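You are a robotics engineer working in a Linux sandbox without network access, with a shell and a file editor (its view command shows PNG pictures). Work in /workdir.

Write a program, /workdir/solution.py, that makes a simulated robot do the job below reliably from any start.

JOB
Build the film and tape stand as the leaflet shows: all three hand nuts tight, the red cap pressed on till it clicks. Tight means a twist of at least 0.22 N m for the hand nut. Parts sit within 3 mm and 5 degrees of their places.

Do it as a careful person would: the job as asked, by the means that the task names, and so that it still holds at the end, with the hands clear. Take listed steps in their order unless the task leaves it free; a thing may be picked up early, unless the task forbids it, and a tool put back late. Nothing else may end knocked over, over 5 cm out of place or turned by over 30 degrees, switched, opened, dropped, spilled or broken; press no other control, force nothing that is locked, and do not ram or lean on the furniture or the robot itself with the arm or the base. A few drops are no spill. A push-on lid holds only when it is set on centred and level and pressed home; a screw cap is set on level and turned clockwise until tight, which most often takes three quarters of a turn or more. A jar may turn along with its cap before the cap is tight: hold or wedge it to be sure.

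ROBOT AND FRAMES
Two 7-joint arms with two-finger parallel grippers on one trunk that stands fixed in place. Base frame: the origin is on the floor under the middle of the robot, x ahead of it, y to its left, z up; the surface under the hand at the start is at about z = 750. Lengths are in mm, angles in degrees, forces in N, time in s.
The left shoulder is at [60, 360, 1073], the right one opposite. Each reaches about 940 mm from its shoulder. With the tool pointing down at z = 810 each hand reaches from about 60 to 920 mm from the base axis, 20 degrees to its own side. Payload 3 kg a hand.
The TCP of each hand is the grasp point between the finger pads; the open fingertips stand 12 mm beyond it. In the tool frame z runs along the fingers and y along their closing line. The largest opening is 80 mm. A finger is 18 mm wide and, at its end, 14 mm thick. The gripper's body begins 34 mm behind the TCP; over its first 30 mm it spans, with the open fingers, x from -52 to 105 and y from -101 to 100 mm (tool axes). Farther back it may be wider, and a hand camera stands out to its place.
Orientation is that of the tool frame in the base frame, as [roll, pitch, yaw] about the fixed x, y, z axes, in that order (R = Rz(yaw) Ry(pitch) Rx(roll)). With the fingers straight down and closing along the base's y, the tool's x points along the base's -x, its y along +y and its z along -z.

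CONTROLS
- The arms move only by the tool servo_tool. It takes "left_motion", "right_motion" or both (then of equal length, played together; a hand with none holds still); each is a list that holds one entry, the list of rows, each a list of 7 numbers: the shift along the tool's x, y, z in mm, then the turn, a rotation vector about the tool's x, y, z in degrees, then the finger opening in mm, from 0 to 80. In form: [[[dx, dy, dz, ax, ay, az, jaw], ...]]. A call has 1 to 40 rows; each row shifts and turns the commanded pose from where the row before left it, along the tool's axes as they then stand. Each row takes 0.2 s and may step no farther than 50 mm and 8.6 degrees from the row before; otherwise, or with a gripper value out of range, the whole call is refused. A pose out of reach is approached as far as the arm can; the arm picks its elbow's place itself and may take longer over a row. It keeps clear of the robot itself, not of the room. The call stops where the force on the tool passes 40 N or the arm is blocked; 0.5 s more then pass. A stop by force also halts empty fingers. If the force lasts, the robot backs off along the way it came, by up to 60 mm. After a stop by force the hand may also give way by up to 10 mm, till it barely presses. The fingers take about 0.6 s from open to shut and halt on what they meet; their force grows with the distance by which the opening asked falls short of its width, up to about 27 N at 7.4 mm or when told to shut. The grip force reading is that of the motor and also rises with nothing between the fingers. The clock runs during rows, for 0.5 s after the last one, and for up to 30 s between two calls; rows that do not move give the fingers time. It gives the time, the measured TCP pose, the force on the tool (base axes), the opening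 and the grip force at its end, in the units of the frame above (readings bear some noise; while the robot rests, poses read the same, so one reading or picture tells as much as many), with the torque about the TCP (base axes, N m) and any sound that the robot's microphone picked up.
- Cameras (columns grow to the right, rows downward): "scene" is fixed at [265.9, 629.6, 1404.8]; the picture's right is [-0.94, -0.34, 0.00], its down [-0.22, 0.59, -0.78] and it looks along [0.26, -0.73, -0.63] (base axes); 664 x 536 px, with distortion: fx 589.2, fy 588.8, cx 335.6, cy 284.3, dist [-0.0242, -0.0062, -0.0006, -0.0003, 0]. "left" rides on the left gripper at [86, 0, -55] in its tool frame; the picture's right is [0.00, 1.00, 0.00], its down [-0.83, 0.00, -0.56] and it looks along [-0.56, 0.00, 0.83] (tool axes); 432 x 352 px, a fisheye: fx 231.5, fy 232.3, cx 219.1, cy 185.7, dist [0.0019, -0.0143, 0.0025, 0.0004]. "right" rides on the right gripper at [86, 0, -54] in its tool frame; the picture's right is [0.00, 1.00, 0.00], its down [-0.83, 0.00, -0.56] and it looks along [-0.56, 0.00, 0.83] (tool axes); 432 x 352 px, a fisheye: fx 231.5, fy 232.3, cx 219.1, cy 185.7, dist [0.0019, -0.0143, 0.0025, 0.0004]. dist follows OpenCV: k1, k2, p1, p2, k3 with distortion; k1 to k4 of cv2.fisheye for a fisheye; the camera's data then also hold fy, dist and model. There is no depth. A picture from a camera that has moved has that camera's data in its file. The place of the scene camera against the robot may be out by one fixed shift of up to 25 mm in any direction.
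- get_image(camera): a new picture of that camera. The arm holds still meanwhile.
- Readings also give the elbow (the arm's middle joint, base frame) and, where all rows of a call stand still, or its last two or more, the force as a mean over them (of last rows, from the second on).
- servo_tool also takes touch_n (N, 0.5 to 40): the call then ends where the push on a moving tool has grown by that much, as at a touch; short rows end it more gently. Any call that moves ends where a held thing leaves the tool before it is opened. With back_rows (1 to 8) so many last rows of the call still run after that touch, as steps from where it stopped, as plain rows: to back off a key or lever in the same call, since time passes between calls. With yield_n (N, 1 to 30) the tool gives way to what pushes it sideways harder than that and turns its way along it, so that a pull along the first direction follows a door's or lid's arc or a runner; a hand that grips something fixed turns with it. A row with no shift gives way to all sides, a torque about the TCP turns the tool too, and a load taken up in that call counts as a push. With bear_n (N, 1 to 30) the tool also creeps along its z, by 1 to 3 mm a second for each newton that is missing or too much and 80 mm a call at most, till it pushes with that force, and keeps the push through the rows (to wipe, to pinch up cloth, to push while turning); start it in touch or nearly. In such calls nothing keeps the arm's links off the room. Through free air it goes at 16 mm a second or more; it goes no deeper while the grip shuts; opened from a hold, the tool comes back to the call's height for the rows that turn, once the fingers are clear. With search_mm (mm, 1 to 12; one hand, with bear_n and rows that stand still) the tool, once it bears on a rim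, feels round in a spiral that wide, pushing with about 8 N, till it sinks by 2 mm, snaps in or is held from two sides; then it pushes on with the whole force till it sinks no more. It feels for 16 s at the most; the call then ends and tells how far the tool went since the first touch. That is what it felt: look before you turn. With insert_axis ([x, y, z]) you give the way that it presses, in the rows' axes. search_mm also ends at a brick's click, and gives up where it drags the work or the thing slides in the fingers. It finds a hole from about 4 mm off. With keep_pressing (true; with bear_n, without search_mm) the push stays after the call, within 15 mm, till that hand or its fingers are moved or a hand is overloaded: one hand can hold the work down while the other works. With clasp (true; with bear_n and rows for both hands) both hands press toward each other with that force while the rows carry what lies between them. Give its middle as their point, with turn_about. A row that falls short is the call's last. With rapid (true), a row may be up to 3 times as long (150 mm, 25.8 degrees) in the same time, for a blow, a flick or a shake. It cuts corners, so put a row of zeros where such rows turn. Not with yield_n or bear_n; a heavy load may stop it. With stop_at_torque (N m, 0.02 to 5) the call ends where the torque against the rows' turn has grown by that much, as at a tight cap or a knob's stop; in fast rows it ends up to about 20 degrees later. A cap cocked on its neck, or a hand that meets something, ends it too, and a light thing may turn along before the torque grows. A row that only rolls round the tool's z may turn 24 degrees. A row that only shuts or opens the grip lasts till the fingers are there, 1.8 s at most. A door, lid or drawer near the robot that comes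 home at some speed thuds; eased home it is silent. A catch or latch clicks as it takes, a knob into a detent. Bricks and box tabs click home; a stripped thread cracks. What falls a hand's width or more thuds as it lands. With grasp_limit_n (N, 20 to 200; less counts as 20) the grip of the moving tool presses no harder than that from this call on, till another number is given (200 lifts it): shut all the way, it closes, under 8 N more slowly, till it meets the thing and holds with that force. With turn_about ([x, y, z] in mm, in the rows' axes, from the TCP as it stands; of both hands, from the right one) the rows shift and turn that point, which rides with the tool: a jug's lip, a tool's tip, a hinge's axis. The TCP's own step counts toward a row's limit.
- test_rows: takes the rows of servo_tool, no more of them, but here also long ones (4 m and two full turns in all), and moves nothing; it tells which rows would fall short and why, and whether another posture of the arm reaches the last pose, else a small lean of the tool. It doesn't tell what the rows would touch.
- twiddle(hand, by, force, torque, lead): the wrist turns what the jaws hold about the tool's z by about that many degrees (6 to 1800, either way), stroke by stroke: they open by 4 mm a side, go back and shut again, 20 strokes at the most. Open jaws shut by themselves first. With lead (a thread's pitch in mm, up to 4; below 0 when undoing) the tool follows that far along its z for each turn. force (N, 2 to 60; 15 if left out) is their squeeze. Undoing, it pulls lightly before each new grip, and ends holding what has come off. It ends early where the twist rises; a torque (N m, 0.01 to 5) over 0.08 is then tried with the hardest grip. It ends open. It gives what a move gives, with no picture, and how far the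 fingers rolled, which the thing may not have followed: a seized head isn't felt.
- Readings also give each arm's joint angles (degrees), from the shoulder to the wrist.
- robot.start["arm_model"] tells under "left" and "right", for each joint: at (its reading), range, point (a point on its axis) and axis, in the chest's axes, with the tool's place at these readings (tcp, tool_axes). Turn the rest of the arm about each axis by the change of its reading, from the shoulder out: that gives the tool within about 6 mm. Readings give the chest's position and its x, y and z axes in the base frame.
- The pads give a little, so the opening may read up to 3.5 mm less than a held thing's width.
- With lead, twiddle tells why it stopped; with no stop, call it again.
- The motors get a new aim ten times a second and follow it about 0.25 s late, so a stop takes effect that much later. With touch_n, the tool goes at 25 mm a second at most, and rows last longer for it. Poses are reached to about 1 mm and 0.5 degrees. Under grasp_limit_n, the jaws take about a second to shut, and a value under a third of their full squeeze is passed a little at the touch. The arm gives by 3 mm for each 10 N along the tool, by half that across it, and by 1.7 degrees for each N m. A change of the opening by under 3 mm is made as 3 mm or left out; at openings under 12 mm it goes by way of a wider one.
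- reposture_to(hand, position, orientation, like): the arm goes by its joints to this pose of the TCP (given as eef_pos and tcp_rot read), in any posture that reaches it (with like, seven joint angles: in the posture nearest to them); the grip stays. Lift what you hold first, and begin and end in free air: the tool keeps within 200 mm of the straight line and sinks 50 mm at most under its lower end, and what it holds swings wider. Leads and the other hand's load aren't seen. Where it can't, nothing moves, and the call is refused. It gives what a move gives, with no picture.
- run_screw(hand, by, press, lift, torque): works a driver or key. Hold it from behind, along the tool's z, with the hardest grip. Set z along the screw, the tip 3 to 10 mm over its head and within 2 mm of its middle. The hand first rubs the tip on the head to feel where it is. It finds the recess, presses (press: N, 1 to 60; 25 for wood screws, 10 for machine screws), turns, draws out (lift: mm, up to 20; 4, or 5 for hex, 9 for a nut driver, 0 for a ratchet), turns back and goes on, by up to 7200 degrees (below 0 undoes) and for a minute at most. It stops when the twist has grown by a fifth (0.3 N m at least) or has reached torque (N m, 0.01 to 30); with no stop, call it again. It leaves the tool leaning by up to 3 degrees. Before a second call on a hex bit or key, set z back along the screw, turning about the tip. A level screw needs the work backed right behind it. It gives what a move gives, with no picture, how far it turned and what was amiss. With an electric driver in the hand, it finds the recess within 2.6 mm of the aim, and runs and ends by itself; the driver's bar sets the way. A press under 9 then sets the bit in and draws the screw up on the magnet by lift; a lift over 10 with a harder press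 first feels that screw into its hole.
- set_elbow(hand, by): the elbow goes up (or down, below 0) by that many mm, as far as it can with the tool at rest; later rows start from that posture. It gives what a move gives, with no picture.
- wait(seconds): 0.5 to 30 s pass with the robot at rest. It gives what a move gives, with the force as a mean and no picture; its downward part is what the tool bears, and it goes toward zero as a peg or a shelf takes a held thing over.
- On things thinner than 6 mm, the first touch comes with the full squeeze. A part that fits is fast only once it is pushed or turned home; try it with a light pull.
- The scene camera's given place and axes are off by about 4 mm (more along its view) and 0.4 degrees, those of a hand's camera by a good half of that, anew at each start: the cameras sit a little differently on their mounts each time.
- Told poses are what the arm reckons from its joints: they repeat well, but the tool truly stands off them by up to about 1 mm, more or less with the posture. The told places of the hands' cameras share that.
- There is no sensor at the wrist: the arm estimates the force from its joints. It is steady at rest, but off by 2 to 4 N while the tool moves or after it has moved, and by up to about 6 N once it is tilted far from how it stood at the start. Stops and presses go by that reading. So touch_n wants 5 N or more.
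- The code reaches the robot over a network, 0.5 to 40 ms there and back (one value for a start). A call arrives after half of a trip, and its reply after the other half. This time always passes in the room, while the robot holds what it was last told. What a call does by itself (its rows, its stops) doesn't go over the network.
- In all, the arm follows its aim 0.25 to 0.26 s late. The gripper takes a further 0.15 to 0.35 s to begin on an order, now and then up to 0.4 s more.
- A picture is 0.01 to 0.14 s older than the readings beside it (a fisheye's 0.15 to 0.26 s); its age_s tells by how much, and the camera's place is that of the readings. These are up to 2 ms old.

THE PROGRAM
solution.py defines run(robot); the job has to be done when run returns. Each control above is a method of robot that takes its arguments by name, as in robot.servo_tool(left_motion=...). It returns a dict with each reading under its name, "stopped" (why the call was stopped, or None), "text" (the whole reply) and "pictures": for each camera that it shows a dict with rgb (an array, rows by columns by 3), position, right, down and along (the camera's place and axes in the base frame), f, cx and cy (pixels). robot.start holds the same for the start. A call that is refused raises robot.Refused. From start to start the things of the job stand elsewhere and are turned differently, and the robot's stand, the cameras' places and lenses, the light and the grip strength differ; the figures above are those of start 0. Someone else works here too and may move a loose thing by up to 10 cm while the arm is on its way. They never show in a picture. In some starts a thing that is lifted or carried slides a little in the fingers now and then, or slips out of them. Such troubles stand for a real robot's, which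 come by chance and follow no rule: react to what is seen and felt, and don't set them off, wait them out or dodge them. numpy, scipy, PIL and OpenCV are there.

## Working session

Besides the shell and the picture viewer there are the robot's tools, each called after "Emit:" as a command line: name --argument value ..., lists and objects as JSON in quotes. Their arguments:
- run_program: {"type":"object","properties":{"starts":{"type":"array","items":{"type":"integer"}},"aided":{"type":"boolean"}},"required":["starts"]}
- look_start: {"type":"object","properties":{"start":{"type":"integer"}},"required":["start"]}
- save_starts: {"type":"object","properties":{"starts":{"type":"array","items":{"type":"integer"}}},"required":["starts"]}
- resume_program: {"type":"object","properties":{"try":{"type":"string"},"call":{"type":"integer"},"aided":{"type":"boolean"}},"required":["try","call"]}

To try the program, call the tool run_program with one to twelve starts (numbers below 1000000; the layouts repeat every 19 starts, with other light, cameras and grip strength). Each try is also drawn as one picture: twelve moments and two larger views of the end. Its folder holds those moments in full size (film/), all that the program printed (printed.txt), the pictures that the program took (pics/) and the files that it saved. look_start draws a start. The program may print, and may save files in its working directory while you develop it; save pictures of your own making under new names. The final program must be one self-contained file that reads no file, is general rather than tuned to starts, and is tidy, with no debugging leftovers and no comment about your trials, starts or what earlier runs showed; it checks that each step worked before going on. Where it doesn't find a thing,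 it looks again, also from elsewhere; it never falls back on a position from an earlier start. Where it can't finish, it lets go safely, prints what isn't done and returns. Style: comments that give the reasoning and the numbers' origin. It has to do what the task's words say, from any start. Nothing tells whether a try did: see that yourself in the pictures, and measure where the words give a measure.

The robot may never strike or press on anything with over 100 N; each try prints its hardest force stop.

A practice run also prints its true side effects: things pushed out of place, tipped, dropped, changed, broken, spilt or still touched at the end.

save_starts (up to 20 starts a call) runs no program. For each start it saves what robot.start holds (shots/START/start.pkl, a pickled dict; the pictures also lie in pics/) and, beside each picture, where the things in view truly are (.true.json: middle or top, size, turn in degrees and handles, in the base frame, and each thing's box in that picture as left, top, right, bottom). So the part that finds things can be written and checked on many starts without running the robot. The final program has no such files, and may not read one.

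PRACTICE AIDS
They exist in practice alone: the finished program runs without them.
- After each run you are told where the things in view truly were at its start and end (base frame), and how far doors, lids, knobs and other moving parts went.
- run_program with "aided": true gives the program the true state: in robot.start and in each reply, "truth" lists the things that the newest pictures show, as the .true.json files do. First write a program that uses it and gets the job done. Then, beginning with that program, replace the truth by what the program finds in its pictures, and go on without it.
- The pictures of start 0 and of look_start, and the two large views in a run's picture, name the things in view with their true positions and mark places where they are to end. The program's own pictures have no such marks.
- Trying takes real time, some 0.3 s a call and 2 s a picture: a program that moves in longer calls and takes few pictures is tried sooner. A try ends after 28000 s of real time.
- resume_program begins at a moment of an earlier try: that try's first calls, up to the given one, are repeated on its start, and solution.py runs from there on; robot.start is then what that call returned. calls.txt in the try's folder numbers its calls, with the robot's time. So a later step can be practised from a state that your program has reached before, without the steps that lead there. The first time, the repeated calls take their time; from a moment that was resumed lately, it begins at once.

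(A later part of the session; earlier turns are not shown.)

```bash
cd /workdir && cat src/d_base.py src/e_parts.py
```

```text
# ---------------------------------------------------------------------------------------------
# The base, and the hand cameras' calibration on it
# ---------------------------------------------------------------------------------------------

PLATE_Z = TABLE_Z + BOARD + PLATE[2]
# The job's text: a hand camera sits about 2 mm (more along its view) and 0.25 degrees off.
MOUNT_SPREAD = (2.0, 2.0, 3.0, 0.3, 0.3, 0.3)


def on_base(base, points):
    """Points given in the plate's axes, in the robot's frame; base is (x, y, z, yaw)."""
    return base[:3] + np.asarray(points, float) @ turn([0, 0, base[3]]).T


def rough_base(views):
    """The pose of the plate's rectangle that best covers the blue seen from above, or None."""
    cell = 3.0
    size = tuple(int(round(2 * half / cell)) | 1 for half in PLATE[1::-1])
    xs, ys = np.meshgrid(np.arange(150, 950, cell), np.arange(-600, 600, cell), indexing='ij')
    blue, wood = np.zeros(xs.shape, np.float32), np.zeros(xs.shape, np.float32)
    for view in views:
        pixels = view.project(np.dstack([xs, ys, np.full(xs.shape, PLATE_Z)]))
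        blue = np.maximum(blue, view.read(view.colour('blue'), pixels) * view.shows(pixels))
        wood = np.maximum(wood, view.read(view.colour('wood'), pixels) * view.shows(pixels))
    plan = blue - 0.5 * wood * (1 - blue)
    best, pose = 0.3, None          # a full stand hides up to about half of the plate
    for yaw in np.arange(-44, 45, 2.0):
        warp = cv2.getRotationMatrix2D((xs.shape[1] / 2, xs.shape[0] / 2), -yaw, 1)
        cover = cv2.blur(cv2.warpAffine(plan, warp, xs.shape[::-1]), size)
        _, value, _, at = cv2.minMaxLoc(cover)
        if value > best:
            column, row = cv2.invertAffineTransform(warp) @ [*at, 1]
            best, pose = value, np.array([xs[0, 0] + cell * row, ys[0, 0] + cell * column, PLATE_Z, yaw])
    return pose


def post_point(base, post, height):
    return on_base(base, [*POSTS[post][:2], height])


def stand_outline(eye, base, steps):
    """Visible edges of the plate (bevelled by about 1 mm), the posts and these steps' parts, in its axes."""
    eye = (eye - base[:3]) @ turn([0, 0, base[3]])
    points, tangents = [], []
    for across, side in itertools.product((0, 1), (1, -1)):
        along = np.eye(3)[1 - across]
        line = np.arange(3 - PLATE[1 - across], PLATE[1 - across] - 3, 5.0)[:, None] * along
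        line[:, across] = side * PLATE[across]
        for z in (-1.0, 2 - PLATE[2]) if side * eye[across] > PLATE[across] else (-1.0,):
            points.append(line + z * UP)
            tangents.append(np.tile(along, (len(line), 1)))
    bodies = [(((radius, 0, height),), (), np.array([x, y, 0.0])) for x, y, radius, height in POSTS.values()]
    bodies += [(kind.tiers, kind.rings, np.array([*POSTS[post][:2], height])) for kind, post, height in steps]
    for tiers, rings, foot in bodies:
        rim, tangent = round_outline(tiers, rings, eye - foot, 5.0)
        points.append(rim + foot)
        tangents.append(tangent)
    points, tangents = np.vstack(points), np.vstack(tangents)
    seen = ~np.any([ray_hits(tiers, eye - foot, points - foot, 0.2, True) for tiers, _, foot in bodies], axis=0)
    return points[seen], tangents[seen]


def calibrate(views, base):
    """Fits the base's pose and the camera's mount together to one hand's views of the bare base.

    The views differ in yaw and pitch, which tells the camera's shift from the base's.
    """
    def outline(view, p):
        view.set_mount(p[4:])
        return stand_outline(view.eye, p, ())

    def to_pixels(view, p, points):
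        view.set_mount(p[4:])
        return view.project(on_base(p, points))

    p, support = fit_outline(views, outline, to_pixels, [*base, *np.zeros(6)],
                             (15, 15, 0.7, 5, *MOUNT_SPREAD), (9, 6, 4, 3, 2, 2, 1.5, 1.5))
    for view in views:
        view.set_mount(p[4:])
    return p[:4], p[4:], np.mean([share for share, _ in support])


def hidden(parts, eye, points):
    """Which points lie behind one of these parts, seen from eye."""
    behind = np.zeros(len(points), bool)
    for part in parts:
        frame = part.frame
        behind |= ray_hits(part.kind.tiers, (eye - part.foot) @ frame, (points - part.foot) @ frame,
                           shrink=-2.0, stop_short=True)
    return behind


def track_base(view, base, steps, screens):
    """The pose, up to 15 mm off base, of the stand as built so far, or None; screens are parts that hide some of it."""
    def outline(view, p):
        points, tangents = stand_outline(view.eye, p, steps)
        seen = ~hidden(screens, view.eye, on_base(p, points))
        return points[seen], tangents[seen]

    def to_pixels(view, p, points):
        return view.project(on_base(p, points))

    points, tangents = outline(view, base)
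    normals = edge_normals(to_pixels(view, base, points), to_pixels(view, base, points + 0.2 * tangents))
    shifts = np.array([(x, y, 0) for x, y in itertools.product(np.arange(-15, 15.1, 1.5), repeat=2)])
    pixels = view.project(on_base(base, points) + shifts[:, None])
    merit = ((view.edge_strength(pixels, normals) - 0.2) * view.shows(pixels)).sum(1)
    start = [*(base[:2] + shifts[merit.argmax(), :2]), PLATE_Z, base[3]]
    base, ((share, count),) = fit_outline([view], outline, to_pixels, start, (2, 2, 0.7, 0.7), (4, 2.5, 1.5, 1.5))
    return base if share > 0.5 and count > 60 else None     # a true fit has edges along 0.65 to 0.9 of it


def wood_tint(views, base):
    """The board's colour just behind the plate: the reference against a camera's colour cast."""
    strip = on_base(base, [(x, y, -PLATE[2]) for x in range(75, 111, 7) for y in range(-170, 171, 5)])
    seen = [view.read(view.tint, view.project(strip))[view.shows(view.project(strip))] for view in views]
    return np.median(np.vstack(seen), 0) * [1, 1, 0]


# ---------------------------------------------------------------------------------------------
# Finding and measuring parts
# ---------------------------------------------------------------------------------------------

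@dataclass(eq=False)
class Part:
    kind: Kind
    middle: np.ndarray
    axis: np.ndarray = field(default_factory=UP.copy)
    rating: float = 0.0
    evidence: float = 0.0

    @property
    def frame(self):
        return turn(swing(UP, self.axis))

    @property
    def foot(self):
        return self.middle - self.axis * self.kind.height / 2

    @property
    def tilt(self):
        return angle_between(self.axis, UP)


def part_outline(view, kind, middle, frame):
    """Visible points and tangents in the part's own axes, about 2.5 pixels apart."""
    eye = (view.eye - middle) @ frame + UP * kind.height / 2
    points, tangents = round_outline(kind.tiers, kind.rings, eye, 2.5 * np.linalg.norm(eye) / view.focal[0])
    return points - UP * kind.height / 2, tangents


def fit_part(views, part, spread, reaches=(3, 2, 1.5), frame=None):
    """The part's pose refined; spread is the prior on its shift along and tilt about the frame's axes."""
    frame = part.frame if frame is None else frame

    def pose(p):
        return part.middle + frame @ p[:3], frame @ turn([p[3], p[4], 0])

    def to_pixels(view, p, points):
        middle, axes = pose(p)
        return view.project(middle + points @ axes.T)

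    p, _ = fit_outline(views, lambda view, p: part_outline(view, part.kind, *pose(p)), to_pixels,
                       np.zeros(5), spread, reaches)
    middle, axes = pose(p)
    return Part(part.kind, middle, axes[:, 2])


def match(view, part, shifts=((0, 0),)):
    """How well the part, moved by each of these pixel shifts, explains the picture.

    The rating adds the mean strength of the edges along the outline (about 0.7 on a real part)
    and half the step of its colour across the silhouette (about 0.4).  The evidence sums the same
    over all points, less what chance gives, so that the shape that explains the most wins.
    Also returns the share of the outline that is in view.
    """
    kind, frame = part.kind, part.frame
    points, tangents = part_outline(view, kind, part.middle, frame)
    pixels = view.project(part.middle + points @ frame.T)
    normals = edge_normals(pixels, view.project(part.middle + (points + 0.2 * tangents) @ frame.T))
    eye = (view.eye - part.foot) @ frame
    inward = sum(side * ray_hits(kind.tiers, eye, eye + view.rays(pixels + 1.5 * side * normals) @ frame)
                 for side in (1, -1))
    moved = pixels + np.asarray(shifts, float)[:, None]
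    shown = view.shows(moved)
    rim = inward != 0
    step, colour = 2.0 * (inward[:, None] * normals)[rim], view.colour(kind.colour)
    edges = (view.edge_strength(moved, normals) * shown).sum(1)
    rise = ((view.read(colour, moved[:, rim] + step) - view.read(colour, moved[:, rim] - step)) * shown[:, rim]).sum(1)
    count, rim_count = shown.sum(1), shown[:, rim].sum(1)
    rating = edges / np.maximum(count, 0.3 * len(rim)) + 0.5 * rise / np.maximum(rim_count, 0.3 * rim.sum() + 1)
    return rating, edges - 0.4 * count + 0.5 * (rise - 0.3 * rim_count), shown.mean(1)


def judge(views, part):
    """Sets the part's rating (that of its best view) and evidence (summed), and returns it."""
    scores = np.array([match(view, part) for view in views]).reshape(-1, 3)
    part.rating = max(scores[:, 0] * ramp(scores[:, 2], -0.5, 0.5), default=0.0)
    part.evidence = np.maximum(scores[:, 1], -5).sum()      # in one view it may be hidden
    return part


def slide(view, part, reach):
    """The part moved level, by up to about reach mm, to where it matches the picture best."""
    while True:
        pixel = view.project(part.middle)
        span = reach * view.focal[0] / np.linalg.norm(part.middle - view.eye)
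        step = max(1.0, span / 8)
        line = np.arange(-np.ceil(span / step), np.ceil(span / step) + 1) * step
        shifts = np.array(list(itertools.product(line, line)))
        best = shifts[np.argmax(match(view, part, shifts)[1])]
        part = Part(part.kind, view.on_level(pixel + best, part.middle[2]), part.axis)
        if step < 1.5:
            return part
        reach /= 3


def standing(kind, place):
    """A part upright at this place, its foot midway between the table and the board."""
    return Part(kind, np.array([place[0], place[1], TABLE_Z + BOARD / 2 + kind.height / 2]))


def guesses(view, kind):
    """Rough places for parts of this kind, from patches of their colour."""
    # The clear roll has nearly the wood's colour; it is found by its dark inside.
    colour = view.colour('black' if kind.colour == 'tan' else kind.colour)
    patches = cv2.morphologyEx(((colour > 0.5) & (view.free > 0)).astype(np.uint8), cv2.MORPH_OPEN,
                               np.ones((2, 2), np.uint8))
    count, _, stats, centres = cv2.connectedComponentsWithStats(patches)
    for area, centre in zip(stats[1:count, cv2.CC_STAT_AREA], centres[1:count]):
        part = standing(kind, view.on_level(centre, TABLE_Z + BOARD / 2 + kind.height / 2))
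        if kind.radius + kind.height / 2 < np.linalg.norm(part.middle - view.eye) < 520:
            rim = view.project(part.middle + part_outline(view, kind, part.middle, np.eye(3))[0])
            expected = cv2.contourArea(cv2.convexHull(rim.astype(np.float32)))
            if (0.05 if kind.height > 40 else 0.2) * expected < area < 3.5 * expected:
                yield part


def settle(views, part):
    """The best pose near this one for a part that stands on the table, the board or the board's edge."""
    views = sorted((v for v in views if match(v, part)[2][0] > 0.3), key=lambda v: np.linalg.norm(v.eye - part.middle))[:4]
    starts = [part]
    if part.kind is FILM:       # its ends lie too far apart for one fit to find a lean of 10 degrees
        top = part.middle + part.axis * part.kind.height / 2
        for axis in (turn(10 * heading(a)) @ UP for a in range(0, 360, 60)):
            starts.append(Part(part.kind, top - axis * part.kind.height / 2 - 2 * UP, axis))
    small = part.kind.radius < 20       # too small for a lean to show, and it rarely has one
    fits = [fit_part(views, p, (6, 6, 3, *[1.5 if small else 10] * 2), (5, 3, 2, 1.5, 1.5)) for p in starts]
    return max((judge(views, p) for p in fits), key=lambda p: p.evidence)


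def overlap(a, b):
    return np.linalg.norm((a.middle - b.middle)[:2]) < 0.6 * (a.kind.radius + b.kind.radius)


def find_parts(views, wanted, allowed):
    """Up to wanted[kind] standing parts of each kind, at places that allowed(part, view) admits.

    All kinds compete for each place, so that a disc is not taken for a hub or a roll's shadow for a nut.
    """
    rough = []
    for view, kind in itertools.product(views, wanted):
        for guess in guesses(view, kind):
            if allowed(guess, view):
                part = slide(view, guess, 0.6 * kind.radius + 0.2 * kind.height + 4)
                part = judge([view], fit_part([view], part, (5, 5, 2, 3, 3), (3, 2)))
                if part.rating > 0.65:
                    rough.append(part)
    distinct = []
    for part in sorted(rough, key=lambda p: -p.rating):
        if not any(p.kind is part.kind and np.linalg.norm(p.middle - part.middle) < 9 for p in distinct):
            distinct.append(part)
    found = []
    for part in sorted((settle(views, p) for p in distinct), key=lambda p: -p.evidence):
        room = sum(p.kind is part.kind for p in found) < wanted[part.kind]
        if room and part.rating > 0.75 and part.evidence > 0 and not any(overlap(part, p) for p in found):
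            found.append(part)
    return found


# ---------------------------------------------------------------------------------------------
# The leaflet, as an obstacle
# ---------------------------------------------------------------------------------------------

def sheet_axes(sheet):
    """The middle of the leaflet's lower edge, and unit vectors along that edge, up its slope and back.

    sheet is (x, y, yaw, lean).
    """
    frame = turn([0, 0, sheet[2]]) @ turn([0, sheet[3], 0])
    return np.array([sheet[0], sheet[1], TABLE_Z + 1]), frame[:, 1], frame[:, 2], frame[:, 0]


def find_leaflet(views, base):
    """The pose of the white sheet behind the base, or None."""
    half = SHEET[0] / 2
    edge = [(across, 0, 1, 0) for across in np.arange(5 - half, half, 10)]
    edge += [(side * half, up, 0, side) for side in (1, -1) for up in np.arange(10, SHEET[1], 7)]
    edge = np.array(edge)           # across, up, and the tangent's two parts
    inward = np.c_[-edge[:, 3], edge[:, 2]]

    def to_pixels(view, sheet, points):
        origin, across, up, _ = sheet_axes(sheet)
        return view.project(origin + points[:, :1] * across + points[:, 1:2] * up)

    def whiteness(sheet):
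        total = 0.0
        for view in views:
            inside, outside = (to_pixels(view, sheet, edge[:, :2] + k * inward) for k in (5, -5))
            white = view.colour('white')
            total += ((view.read(white, inside) - view.read(white, outside)) * view.shows(inside) * view.shows(outside)).sum()
        return total

    # Search back from the base, then sideways, then the lean, twice over.
    sheet = np.array([*on_base(base, [230, 0, 0])[:2], base[3], 30.0])
    for axis, steps in 2 * ((0, np.arange(-100, 151, 4)), (1, np.arange(-200, 201, 4)), (3, np.arange(-12, 13, 3))):
        sheet = max((sheet + step * np.eye(4)[axis] for step in steps), key=whiteness)
    sheet, _ = fit_outline(views, lambda view, p: (edge[:, :2], edge[:, 2:]), to_pixels, sheet, (8, 8, 5, 5), (5, 3, 2))
    return sheet if whiteness(sheet) > 25 else None


def behind_leaflet(sheet, eye, point):
    """Whether the sheet lies on the line of sight to this point: its drawings look like parts."""
    origin, across, up, back = sheet_axes(sheet)
    spot = eye + (point - eye) * ((origin - eye) @ back) / ((point - eye) @ back + 1e-9) - origin
    return (point - origin) @ back > -5 and abs(spot @ across) < SHEET[0] / 2 and spot @ up > -5
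```

```bash
cd /workdir && cat src/f_hand.py src/g_plan.py
```

```text
# ---------------------------------------------------------------------------------------------
# Moving a hand
# ---------------------------------------------------------------------------------------------

@dataclass(frozen=True, eq=False)
class Pose:
    """A tool pose: fingers down, turned by yaw (not wrapped), then leaned by a level rotation vector."""
    pos: np.ndarray
    yaw: float = 0.0
    lean: np.ndarray = field(default_factory=lambda: np.zeros(3))

    @classmethod
    def of(cls, pos, axes, near_yaw):
        lean = swing(-UP, axes[:, 2])
        flat = turn(-lean) @ axes @ DOWN
        yaw = np.degrees(np.arctan2(flat[1, 0], flat[0, 0]))
        return cls(np.asarray(pos, float), near_yaw + (yaw - near_yaw + 180) % 360 - 180, lean)

    @classmethod
    def pitched(cls, pos, yaw, pitch):
        """Turned about the closing line, so that the fingertips point away from the camera's side."""
        return cls(np.asarray(pos, float), yaw, -pitch * heading(yaw + 90))

    @property
    def axes(self):
        return turn(self.lean) @ turn([0, 0, self.yaw]) @ DOWN

    def at(self, pos):
        return Pose(np.asarray(pos, float), self.yaw, self.lean)

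    def raised(self, by):
        return self.at(self.pos + by * UP)

    def at_height(self, z):
        return self.raised(z - self.pos[2])

    def toward(self, goal, share):
        return Pose(*(a + share * (b - a) for a, b in
                      ((self.pos, goal.pos), (self.yaw, goal.yaw), (self.lean, goal.lean))))

    def steps_to(self, goal, length, angle):
        """Poses along the straight way to goal, at most this far and this many degrees apart."""
        turning = np.hypot(goal.yaw - self.yaw, np.linalg.norm(goal.lean - self.lean))
        count = max(1, int(np.ceil(max(np.linalg.norm(goal.pos - self.pos) / length, turning / angle))))
        return [self.toward(goal, (k + 1) / count) for k in range(count)]

    def to_world(self, part):
        return Part(part.kind, self.pos + self.axes @ part.middle, self.axes @ part.axis)

    def to_tool(self, part):
        return Part(part.kind, (part.middle - self.pos) @ self.axes, part.axis @ self.axes)


EMPTY = 9.5     # jaws nearer than this hold no part: a post is 8 thick, and a roll's wall 12


class Hand:
    """One arm, its camera, and what it holds."""

    def __init__(self, robot, side):
        self.robot, self.side = robot, side
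        self.sign = 1 if side == 'left' else -1
        self.shoulder = np.array([60.0, 360.0 * self.sign, 1073.0])
        self.mount = np.zeros(6)
        self.wood = np.array([0.15, 0.3, 0.0])      # a first guess, until the board is seen
        self.load = None        # the held part, in tool axes
        self.clicked = False    # whether a click has been heard since this was last reset
        self.take(robot.start)
        self.aim, self.jaw = self.pose, min(80.0, self.width)

    def take(self, reply):
        """Keeps the readings of a reply."""
        pos = np.array(reply[self.side + '_eef_pos'], float)
        axes = Rotation.from_euler('xyz', reply[self.side + '_tcp_rot'], degrees=True).as_matrix()
        self.pose = Pose.of(pos, axes, self.bearing(pos) + self.sign * reply[self.side + '_joint angles'][6])
        self.width = reply[self.side + '_gripper_width']
        self.clicked |= 'snap' in str(reply.get('heard'))

    @property
    def held(self):
        return self.pose.to_world(self.load)

    def bearing(self, pos):
        return np.degrees(np.arctan2(pos[1] - self.shoulder[1], pos[0] - self.shoulder[0]))

    def wrist(self, pose):
        """The sixth joint's middle, 207 behind the TCP and 88 toward the shoulder, and that direction."""
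        along = pose.axes[:, 2]
        back = self.shoulder - pose.pos
        inward = unit(back - (back @ along) * along)
        return pose.pos - 207 * along + 88 * inward, inward

    def spare_reach(self, pose):
        """The stretched arm puts the wrist 716 from the shoulder."""
        return 716 - np.linalg.norm(self.wrist(pose)[0] - self.shoulder)

    def spare_roll(self, pose):
        """The last joint goes from -209 to 119 degrees and reads about the yaw off the arm's bearing."""
        return 164 - abs(self.sign * (pose.yaw - self.bearing(pose.pos)) + 45)

    def yaws(self, pos, step):
        """The yaws that the last joint allows at this place, with 15 degrees to spare."""
        return self.bearing(pos) - 45 * self.sign + np.arange(-149, 150, step)

    def move(self, *goals, jaw=None, step=45.0, rest=0, **options):
        """Goes straight through the goals, then rests for some rows.  Returns the last reply."""
        self.jaw = float(np.clip(self.jaw if jaw is None else jaw, 0, 80))
        rows, here = [], self.aim
        for goal in goals:
            for there in here.steps_to(goal, step, 7.5):
                shift = (there.pos - here.pos) @ here.axes
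                rotation = Rotation.from_matrix(here.axes.T @ there.axes).as_rotvec(degrees=True)
                rows.append([*map(float, shift), *map(float, rotation), self.jaw])
                here = there
        rows += [[0.0] * 6 + [self.jaw]] * max(rest, 0 if rows else 1)
        for first in range(0, len(rows), 40):
            reply = self.robot.servo_tool(**{self.side + '_motion': [rows[first:first + 40]]}, **options)
            self.take(reply)
            if reply['stopped']:
                break
        # Rows count from the commanded pose, which a stop or a press sets back to where the tool is.
        astray = np.linalg.norm(self.pose.pos - here.pos) > 2 or np.abs(self.pose.axes - here.axes).max() > 0.025
        self.aim = self.pose if reply['stopped'] or astray or 'bear_n' in options else here
        return reply

    def twiddle(self, **options):
        reply = self.robot.twiddle(hand=self.side, **options)
        self.take(reply)
        self.aim, self.jaw = self.pose, self.width
        return reply

    def look(self):
        picture = self.robot.get_image(camera=self.side)['pictures'][self.side]
        return View(picture, self.pose.pos, self.pose.axes, self.width, self.mount, self.wood)

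    def let_go(self, height, jaw):
        """Opens at least this far, gives the part time to settle, and rises to this height."""
        self.load = None
        self.move(jaw=max(self.jaw, jaw), rest=3)
        self.move(self.aim.at_height(height), step=20)

    def measure_load(self):
        """Looks how the part sits in the fingers, and returns the view.

        One view can hardly tell a slide down from a shift toward the camera or a small swing about
        the closing line.  Gravity favours the slide, so the others must fit clearly better.
        """
        held, axes = self.held, self.pose.axes
        if self.width < EMPTY:
            raise Trouble(f'the {held.kind.name} has slipped out of the fingers')
        plain_view = self.look()
        view = plain_view.squeezed((self.width + 1) / (2 * held.kind.radius)) if held.kind.soft else plain_view
        fits = []
        for sag, swung in ((0, None), (4, None), (9, None), (0, 0), (0, 10), (0, -10), (0, 25), (0, -25)):
            rotation = turn((swung or 0) * axes[:, 1])
            axis = rotation @ held.axis
            start = Part(held.kind, self.pose.pos + rotation @ (held.middle - self.pose.pos) - sag * UP, axis)
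            frame = np.c_[unit(np.cross(axes[:, 1], axis)), unit(np.cross(axis, np.cross(axes[:, 1], axis))), axis]
            spread = (0.4, 0.7, 3, 0.4, 0.4) if swung is None else (3, 1.5, 3, 1, 3)
            fit = judge([view], fit_part([view], start, spread, (7, 4, 2.5, 1.5, 1.5), frame))
            fit.evidence += 0.2 * abs(fit.evidence) + 3 if swung is None else 0
            fits.append(fit)
        best = max(fits, key=lambda fit: fit.evidence)
        if best.rating > 0.45:      # chance gives about 0.3; then the last measure stands
            self.load = self.pose.to_tool(best)
        return plain_view


# ---------------------------------------------------------------------------------------------
# Keeping clear of things
# ---------------------------------------------------------------------------------------------

# The rest of the hand as (low, high) boxes in tool axes, measured in pictures of it.
HAND_BOXES = (((-22, -101, -75), (22, 101, -34)),       # palm
              ((-26, -101, -110), (26, 101, -60)),
              ((-52, -16, -84), (-22, 16, -42)),        # cable box
              ((70, -16, -88), (112, 16, -46)),         # camera
              ((22, -12, -105), (82, 12, -66)),         # its bracket
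              ((-46, -46, -290), (46, 46, -100)),       # wrist
              ((-88, -26, -150), (88, 26, -110)))       # the grip on the wrist


def surface(part):
    """Points about 7 mm apart on a part's flanks and upper faces, with a radius that closes the gaps."""
    points = []
    for radius, low, high in part.kind.tiers:
        rings = [(radius, z) for z in np.linspace(low, high, int((high - low) / 12) + 2)]
        rings += [(r, high) for r in np.arange(radius - 9, part.kind.wall - 10 if part.kind.wall else 0, -9)]
        for r, z in rings:
            a = np.linspace(0, 2 * np.pi, int(r * 0.9) + 3, endpoint=False)
            points.append(np.c_[r * np.cos(a), r * np.sin(a), np.full(len(a), z)])
    points = part.foot + np.vstack(points) @ part.frame.T
    return np.c_[points, np.full(len(points), 1.0)]


def fixtures(base, posts, sheet):
    """Obstacle points (x, y, z, radius) of the plate, these posts and the leaflet."""
    plate = on_base(base, list(itertools.product(np.linspace(-PLATE[0], PLATE[0], 11),
                                                 np.linspace(-PLATE[1], PLATE[1], 30), [0])))
    points = [np.c_[plate, np.zeros(len(plate))]]
    for x, y, radius, height in posts:
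        post = on_base(base, [(x, y, z) for z in np.arange(height - radius, 0, -6)])
        points.append(np.c_[post, np.full(len(post), radius)])
    if sheet is not None:
        origin, across, up, _ = sheet_axes(sheet)
        grid = np.array(list(itertools.product(np.linspace(-0.5, 0.5, 31), np.linspace(0, 1, 23)))) * SHEET
        points.append(np.c_[origin + grid[:, :1] * across + grid[:, 1:] * up, np.full(len(grid), 3.0)])
    return np.vstack(points)


def box_gap(boxes, points, radii):
    low, high = np.moveaxis(np.array(boxes, float), 1, 0)
    outside = np.maximum(np.maximum(low - points[:, None], points[:, None] - high), 0)
    return (np.sqrt((outside ** 2).sum(-1)).min(1) - radii).min()


def rod_gap(start, end, radius, obstacles):
    along = end - start
    share = np.clip((obstacles[:, :3] - start) @ along / (along @ along), 0, 1)
    return (np.linalg.norm(obstacles[:, :3] - start - share[:, None] * along, axis=1) - obstacles[:, 3]).min() - radius


def clearance(hand, pose, jaw, obstacles, load=None):
    """The least distance, up to 40, of the hand, its forearm and its load from the obstacles and the board."""
    axes = pose.axes
    lowest = min((box_corners(*box) @ axes[2]).min() for box in HAND_BOXES[:4]) + pose.pos[2]
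    gaps = [40.0, lowest - TABLE_Z - BOARD]
    near = obstacles[np.linalg.norm(obstacles[:, :3] - pose.pos + 70 * axes[:, 2], axis=1) < 230]
    if len(near):
        gaps.append(box_gap((*HAND_BOXES, *finger_boxes(jaw)), (near[:, :3] - pose.pos) @ axes, near[:, 3]))
    wrist, inward = hand.wrist(pose)
    high = obstacles[obstacles[:, 2] > min(wrist[2], hand.shoulder[2]) - 120]
    if len(high):
        # The wrist's housings are about 100 thick; the elbow lies over the line to the shoulder.
        across, to_shoulder = np.cross(axes[:, 2], inward), unit(hand.shoulder - wrist)
        gaps += [rod_gap(wrist - 88 * inward, wrist, 48, high), rod_gap(wrist - 75 * across, wrist + 75 * across, 50, high),
                 rod_gap(wrist + 100 * to_shoulder, wrist + 350 * to_shoulder, 58, high)]
    if load is not None:
        part = pose.to_world(load)
        gaps.append(part.foot[2] - TABLE_Z - BOARD)
        if len(near):
            local = (near[:, :3] - part.middle) @ part.frame
            outside = np.c_[np.hypot(*local[:, :2].T) - part.kind.radius, abs(local[:, 2]) - part.kind.height / 2]
            gaps.append((np.linalg.norm(np.maximum(outside, 0), axis=1) - near[:, 3]).min())
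    return min(gaps)


def shaft_clearance(hand, pose, jaw, obstacles, enough=3.0):
    """The clearance on the way straight down to this pose; stops early once it is not enough."""
    gap = 40.0
    for rise in (0, 25, 50, 80, 110, 140):
        gap = min(gap, clearance(hand, pose.raised(rise), jaw, obstacles))
        if gap < enough:
            break
    return gap


def route(hand, goal, obstacles):
    """Waypoints to goal: up, across at the lowest height that clears everything by 14, and down."""
    start = hand.aim
    for z in np.arange(max(start.pos[2], goal.pos[2]), 1200, 12):
        across = [start.at_height(z), *start.at_height(z).steps_to(goal.at_height(z), 20, 10)]
        if all(clearance(hand, pose, hand.jaw, obstacles, hand.load) >= 14 for pose in across):
            break
    return [start.at_height(z), goal.at_height(z), goal]


def opening(kind):
    """The jaws' opening on the way to a grip: 10 mm of play on each side."""
    return min(80.0, kind.width + (31 if kind.soft else 22))


def release(kind):
    """The jaws' opening to let go on the stand; a roll's inner finger is then close to the hub's stem."""
    return kind.width + (7 if kind.wall else 16)


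def hover_over(grip, kind):
    """The pose over a grip that has the fingertips 28 over the part's top."""
    return grip.raised(kind.height - kind.grip + 40)


@dataclass(eq=False)
class Choice:
    cost: float
    hand: Hand
    pose: Pose


def strain(hand, pose):
    """A cost that keeps the arm from its stretched pose and its last joint from needless turns."""
    return 0.5 * max(0, 25 - hand.spare_reach(pose)) + 0.015 * abs(pose.yaw - hand.aim.yaw) \
        + 0.1 * max(0, 35 - hand.spare_roll(pose))


def best_pose(hand, options, jaw, obstacles):
    """The best Choice among (cost, pose) options that the arm reaches with 4 mm of clearance, or None."""
    best = None
    options = [(cost + strain(hand, pose), pose) for cost, pose in options if hand.spare_reach(pose) >= 0]
    for cost, pose in sorted(options, key=lambda option: option[0]):
        if best is not None and cost >= best.cost:
            break
        gap = shaft_clearance(hand, pose, jaw, obstacles, 4.0)
        cost += 0.1 * max(0, 24 - gap) ** 2
        if gap >= 4 and (best is None or cost < best.cost):
            best = Choice(cost, hand, pose)
    return best


def grip_pose(part, yaw, pitch, side):
    """The tool on a part, along its axis but for the pitch; side picks a wide roll's wall."""
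    kind = part.kind
    axes = part.frame @ Pose.pitched(np.zeros(3), yaw, pitch).axes
    # Pitched fingers dip a corner, 9 from their middle, and are raised by as much.
    dip = 12 * np.cos(np.radians(pitch)) + 9 * abs(np.sin(np.radians(pitch))) - 12
    height = kind.grip + (dip if kind.grip < 35 else 0)
    return Pose.of(part.foot + height * part.axis + side * kind.wall * axes[:, 1], axes, yaw)


def choose_grip(hand, part, obstacles):
    """The best grip on a standing part.  A pitch reaches farther, but the part must then be regripped."""
    options = [(0 if pitch == 0 else 40 + abs(pitch), grip_pose(part, yaw, pitch, side))
               for pitch in (0, 8, -8, 14, -14, 20, -20, -26, -32, -38)
               for yaw in hand.yaws(part.middle, 10.6)
               for side in ((1, -1) if part.kind.wall else (1,))]
    return best_pose(hand, options, opening(part.kind), obstacles)


def holding_upright(load, foot, yaw):
    """The tool pose that stands the held part upright with its foot at this place."""
    axes = Pose(np.zeros(3), yaw).axes
    axes = turn(swing(axes @ load.axis, UP)) @ axes
    return Pose.of(foot - axes @ load.foot, axes, yaw)
```

```bash
cd /workdir && sed -n 1,270p src/h_job.py
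```

```text
# ---------------------------------------------------------------------------------------------
# The job
# ---------------------------------------------------------------------------------------------

TOUCH = 8.0     # a touch: safely over the 2 to 4 N by which the force reading drifts in motion
PALM = 32.0     # a post may reach this far past the TCP: the palm begins at 34

# Views of one hand's half of the table, from 245 over the plate: ahead, outward, yaw and pitch.
FIRST_VIEWS = ((110, 120, 0, -10), (110, 340, 0, -10), (-20, 340, 0, -5))
MORE_VIEWS = ((-110, 60, 0, -10), (-110, 400, 0, -10), (70, 500, 0, -10), (170, 240, 0, -15), (130, 200, -110, -10))


def on_post(base, kind, post, height):
    return Part(kind, post_point(base, post, height + kind.height / 2))


class Job:
    def __init__(self, robot):
        self.hands = [Hand(robot, 'left'), Hand(robot, 'right')]
        self.active = None      # the hand over the table; the other one is parked
        self.base = self.sheet = None
        self.loose = []         # the parts on the table
        self.done = []          # the steps that are finished
        self.overview = []      # views of the bare table, to find room for setting a part down
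        self.source = None      # the pose in which the held part was taken

    # ----- what stands where -----

    def stack(self, skip_post=None):
        return [on_post(self.base, *step) for step in self.done if step[1] != skip_post]

    def obstacles(self, skip_parts=(), skip_post=None):
        parts = [p for p in self.loose if p not in skip_parts] + self.stack(skip_post)
        posts = [post for name, post in POSTS.items() if name != skip_post]
        return np.vstack([fixtures(self.base, posts, self.sheet), *map(surface, parts)])

    def wanted(self):
        """How many parts of each kind should be on the table."""
        gone = [step[0] for step in self.done] + [hand.load.kind for hand in self.hands if hand.load]
        return {kind: kind.count - gone.count(kind) for kind in KINDS if kind.count > gone.count(kind)}

    def missing(self, kind):
        return sum(p.kind is kind for p in self.loose) < self.wanted().get(kind, 0)

    def search(self, views):
        """The loose parts that these views show."""
        stack = self.stack()

        def allowed(part, view):
            local = (part.middle - self.base[:3]) @ turn([0, 0, self.base[3]])
            return not (np.all(np.abs(local[:2]) < PLATE[:2]) or hidden(stack, view.eye, part.middle[None])[0]
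                        or self.sheet is not None and behind_leaflet(self.sheet, view.eye, part.middle))
        return find_parts(views, self.wanted(), allowed)

    def refresh(self, view):
        """Notes parts that have turned up at new places in this view: someone else works here too."""
        seen = self.search([view])
        for new in seen:
            if new.rating > 0.9 and not any(overlap(new, old) and old.kind is not new.kind for old in self.loose):
                same = [old for old in self.loose if old.kind is new.kind]
                if not any(np.linalg.norm(new.middle - old.middle) < 10 for old in same):
                    unseen = [old for old in same if not any(np.linalg.norm(p.middle - old.middle) < 10 for p in seen)]
                    if self.missing(new.kind):
                        self.loose.append(new)
                    elif unseen:
                        old = min(unseen, key=lambda p: np.linalg.norm(p.middle - new.middle))
                        old.middle, old.axis = new.middle, new.axis

    def follow_base(self, hand, view):
        """Refits the base, which is loose and may creep as parts are felt onto its posts.  Tells if it fits."""
        base = track_base(view, self.base, self.done, self.loose + ([hand.held] if hand.load else []))
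        self.base = self.base if base is None else base
        return base is not None

    # ----- getting about -----

    def park(self, hand):
        if self.base is None:
            hand.move(Pose(np.array([400.0, 430.0 * hand.sign, 1070.0])))
        else:
            hand.move(*route(hand, Pose(np.array([400, self.base[1] + 430 * hand.sign, 1070])), self.obstacles()))

    def travel(self, hand, goal, jaw=None):
        """Takes the hand to goal over everything in between, and lets it come to rest."""
        if self.active is not hand:
            self.park(self.hands[1 - self.hands.index(hand)])
            self.active = hand
        hand.jaw = hand.jaw if jaw is None else jaw
        reply = hand.move(*route(hand, goal, self.obstacles()), rest=2)
        if not reply['stopped'] and np.linalg.norm(hand.pose.pos - goal.pos) > 2:
            reply = hand.move(goal, rest=2)
        if reply['stopped'] or np.linalg.norm(hand.pose.pos - goal.pos) > 6:
            raise Trouble(f'the {hand.side} hand did not get through: {reply["stopped"] or "out of reach"}')

    def look_from(self, hand, pos, yaw, pitch=0):
        """A view from this place, or from the nearest one that the arm reaches with room to spare."""
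        pose, obstacles = Pose.pitched(pos, yaw, pitch), self.obstacles()
        for _ in range(60):
            if hand.spare_reach(pose) < 10:
                pose = pose.at(pose.pos - 10 * heading(hand.bearing(pose.pos)))
            elif clearance(hand, pose, 80, obstacles, hand.load) < 12:
                pose = pose.raised(10)
            else:
                break
        self.travel(hand, pose, jaw=None if hand.load else 80)
        return hand.look()

    # ----- looking round -----

    def find_base(self):
        left, right = self.hands
        self.park(right)
        self.active = left
        views = []
        for x, y in ((420, 60), (420, -130), (560, 200), (330, 0)):
            left.move(Pose(np.array([x, y, 1090.0])), jaw=80, rest=2)
            views.append(left.look())
            self.base = rough_base(views)
            if self.base is not None:
                return
        raise Trouble('the blue base is not in sight')

    def calibrate_hand(self, hand):
        """Circles the base 60 over its tallest post, with the camera on every side that the wrist allows."""
        views = [self.look_from(hand, self.base[:3] + 220 * UP - back * heading(yaw * hand.sign), yaw * hand.sign, pitch)
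                 for yaw, pitch, back in ((60, 0, 100), (0, 0, 100), (-70, 10, 150), (-140, -20, 0),
                                          (-70, -10, 45), (0, -15, 20))]
        rough = rough_base(views)
        base, mount, support = calibrate(views, self.base if rough is None else rough)
        if support < 0.6:
            raise Trouble('the base does not look as it should')
        self.base, hand.mount, hand.wood = base, mount, wood_tint(views, base)
        for view in views:
            view.set_wood(hand.wood)
        self.overview += views

    def side_views(self, hand, places):
        return [self.look_from(hand, self.base[:3] + [x, y * hand.sign, 245], yaw * hand.sign, pitch)
                for x, y, yaw, pitch in places]

    def begin(self):
        self.find_base()
        views = []
        for hand in self.hands:
            self.calibrate_hand(hand)
            views += self.side_views(hand, FIRST_VIEWS)
        self.sheet = find_leaflet(views, self.base)
        self.loose = self.search(views)
        if any(map(self.missing, KINDS)):
            self.survey()

    def survey(self):
        """Looks over the whole table anew, and from elsewhere too if a part is still missing."""
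        views = []
        for places in (FIRST_VIEWS, MORE_VIEWS):
            for hand in sorted(self.hands, key=lambda hand: hand is not self.active):
                views += self.side_views(hand, places)
            self.loose = self.search(views)
            if not any(map(self.missing, KINDS)):
                break

    def refind_base(self, hand):
        """Finds the base again after it has been moved farther than one close view can follow."""
        views = [self.look_from(hand, self.base[:3] + [-130, y, 290], 0, -10) for y in (90, -90)]
        rough = rough_base(views)
        self.base = self.base if rough is None else rough
        if not any([self.follow_base(hand, view) for view in views]):
            raise Trouble('the base is no longer where it was')

    # ----- taking a part -----

    def choose_place(self, hand, load, step):
        """The best pose in which this hand holds the load home on its post, or None."""
        kind, post, height = step
        foot = post_point(self.base, post, max(height, POSTS[post][3] - PALM - kind.grip))
        options = [(0, holding_upright(load, foot, yaw)) for yaw in hand.yaws(foot, 10.6)]
        return best_pose(hand, options, release(kind), self.obstacles(skip_post=post))

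    def choose_hand(self, part, step, skip_parts=()):
        """The best grip of either hand; one that cannot also reach the post has to pass the part on."""
        choices = []
        for hand in self.hands:
            choice = choose_grip(hand, part, self.obstacles(skip_parts=(part, *skip_parts)))
            if choice:
                choice.cost += 3 * (hand is not self.active) - 0.02 * hand.sign * (part.middle[1] - self.base[1])
                if step:
                    place = self.choose_place(hand, grip_pose(part, 0, 0, 1).to_tool(part), step)
                    choice.cost += min(place.cost, 30) if place else 45
                choices.append(choice)
        return min(choices, key=lambda choice: choice.cost, default=None)

    def clear_way(self, part):
        """Moves aside one of the fewest neighbours that keep both hands from this part."""
        near = sorted(self.loose, key=lambda p: np.linalg.norm(p.middle - part.middle))[1:6]
        for group in (g for count in (1, 2, 3) for g in itertools.combinations(near, count)):
            if self.choose_hand(part, None, group):
                for other in group:
                    if self.choose_hand(other, None):
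                        self.set_down(self.pick(other, None), away=True)
                        return
        raise Trouble(f'no hand gets at the {part.kind.name}')

    def approach(self, part, step):
        """Brings a hand over the part and looks, until the picture agrees with the planned grip."""
        kind, views = part.kind, []
        for _ in range(9):
            choice = self.choose_hand(part, step)
            if choice is None:
                self.clear_way(part)
                continue
            hand, hover = choice.hand, hover_over(choice.pose, kind)
            if views and hand is self.active and len(hand.aim.steps_to(hover, 7, 12)) == 1:
                return hand, choice.pose
            views = views if hand is self.active else []
            self.travel(hand, hover, jaw=opening(kind))
            view = hand.look()
            before = part.middle
            self.refresh(view)
            moved = part.middle is not before
            views = [view] + ([] if moved else views[:1])
            # One view tells the height poorly, so the height found before is kept close.
            lean = 1 if kind.radius < 20 else 5
            fit = fit_part(views, slide(view, part, 6), (3, 3, 3 if moved else 1, lean, lean), (5, 3, 2, 1.5))
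            if fit.tilt < 3:    # on the board's edge a part leans by 4 degrees or more
                fit = fit_part(views, Part(kind, fit.middle), (3, 3, 1, 0.01, 0.01), (2, 1.5))
            if judge([view], fit).rating < 0.62:
                raise Trouble(f'the {kind.name} is no longer where it was')
            part.middle, part.axis = fit.middle, fit.axis
        raise Trouble(f'no steady look at the {kind.name}')

    def grasp(self, hand, part, grip):
        """Comes down round the part and grips it; the soft pad as lightly as the jaws can hold."""
        kind = part.kind
        hand.move(hover_over(grip, kind), jaw=opening(kind))
        hand.move(grip, step=5, rest=1, touch_n=TOUCH)
        if np.linalg.norm(hand.pose.pos - grip.pos) > 4:
            raise Trouble(f'the fingers met something on the way to the {kind.name}')
        hand.move(jaw=0, grasp_limit_n=20 if kind.soft else 200)
        if abs(hand.width - kind.width) > 4:
            hand.move(jaw=opening(kind))
            raise Trouble(f'the jaws missed the {kind.name}')
        hand.load = hand.pose.to_tool(part)
        hand.load.middle[1] = np.sign(hand.load.middle[1]) * kind.wall      # the jaws have centred it

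    def pick(self, part, step):
        """Grips and lifts the part.  Returns the hand."""
        hand, self.source = self.approach(part, step)
        self.grasp(hand, part, self.source)
        self.loose.remove(part)
        stopped = hand.move(hover_over(self.source, part.kind).raised(10), step=15, rest=2)['stopped']
        hand.measure_load()
        if stopped:
            raise Trouble(f'the {part.kind.name} did not come up')
        return hand

    # ----- setting a part down -----

    def plain(self, spot, radius):
        """Whether the table is bare wood round this spot, with no edge or step."""
        ring = np.array([spot + r * heading(a) for r in np.linspace(0, radius, 5) for a in range(0, 360, 20)])
        for view in self.overview:
            pixels = view.project(ring)
            if view.shows(pixels).all() and view.read(view.colour('wood'), pixels).min() > 0.5:
                return True
        return False

    def set_down(self, hand, away=False):
        """Stands the held part on the free table before the base; away keeps it far from the posts.

        Where there is no room, it goes back to where it came from.
```

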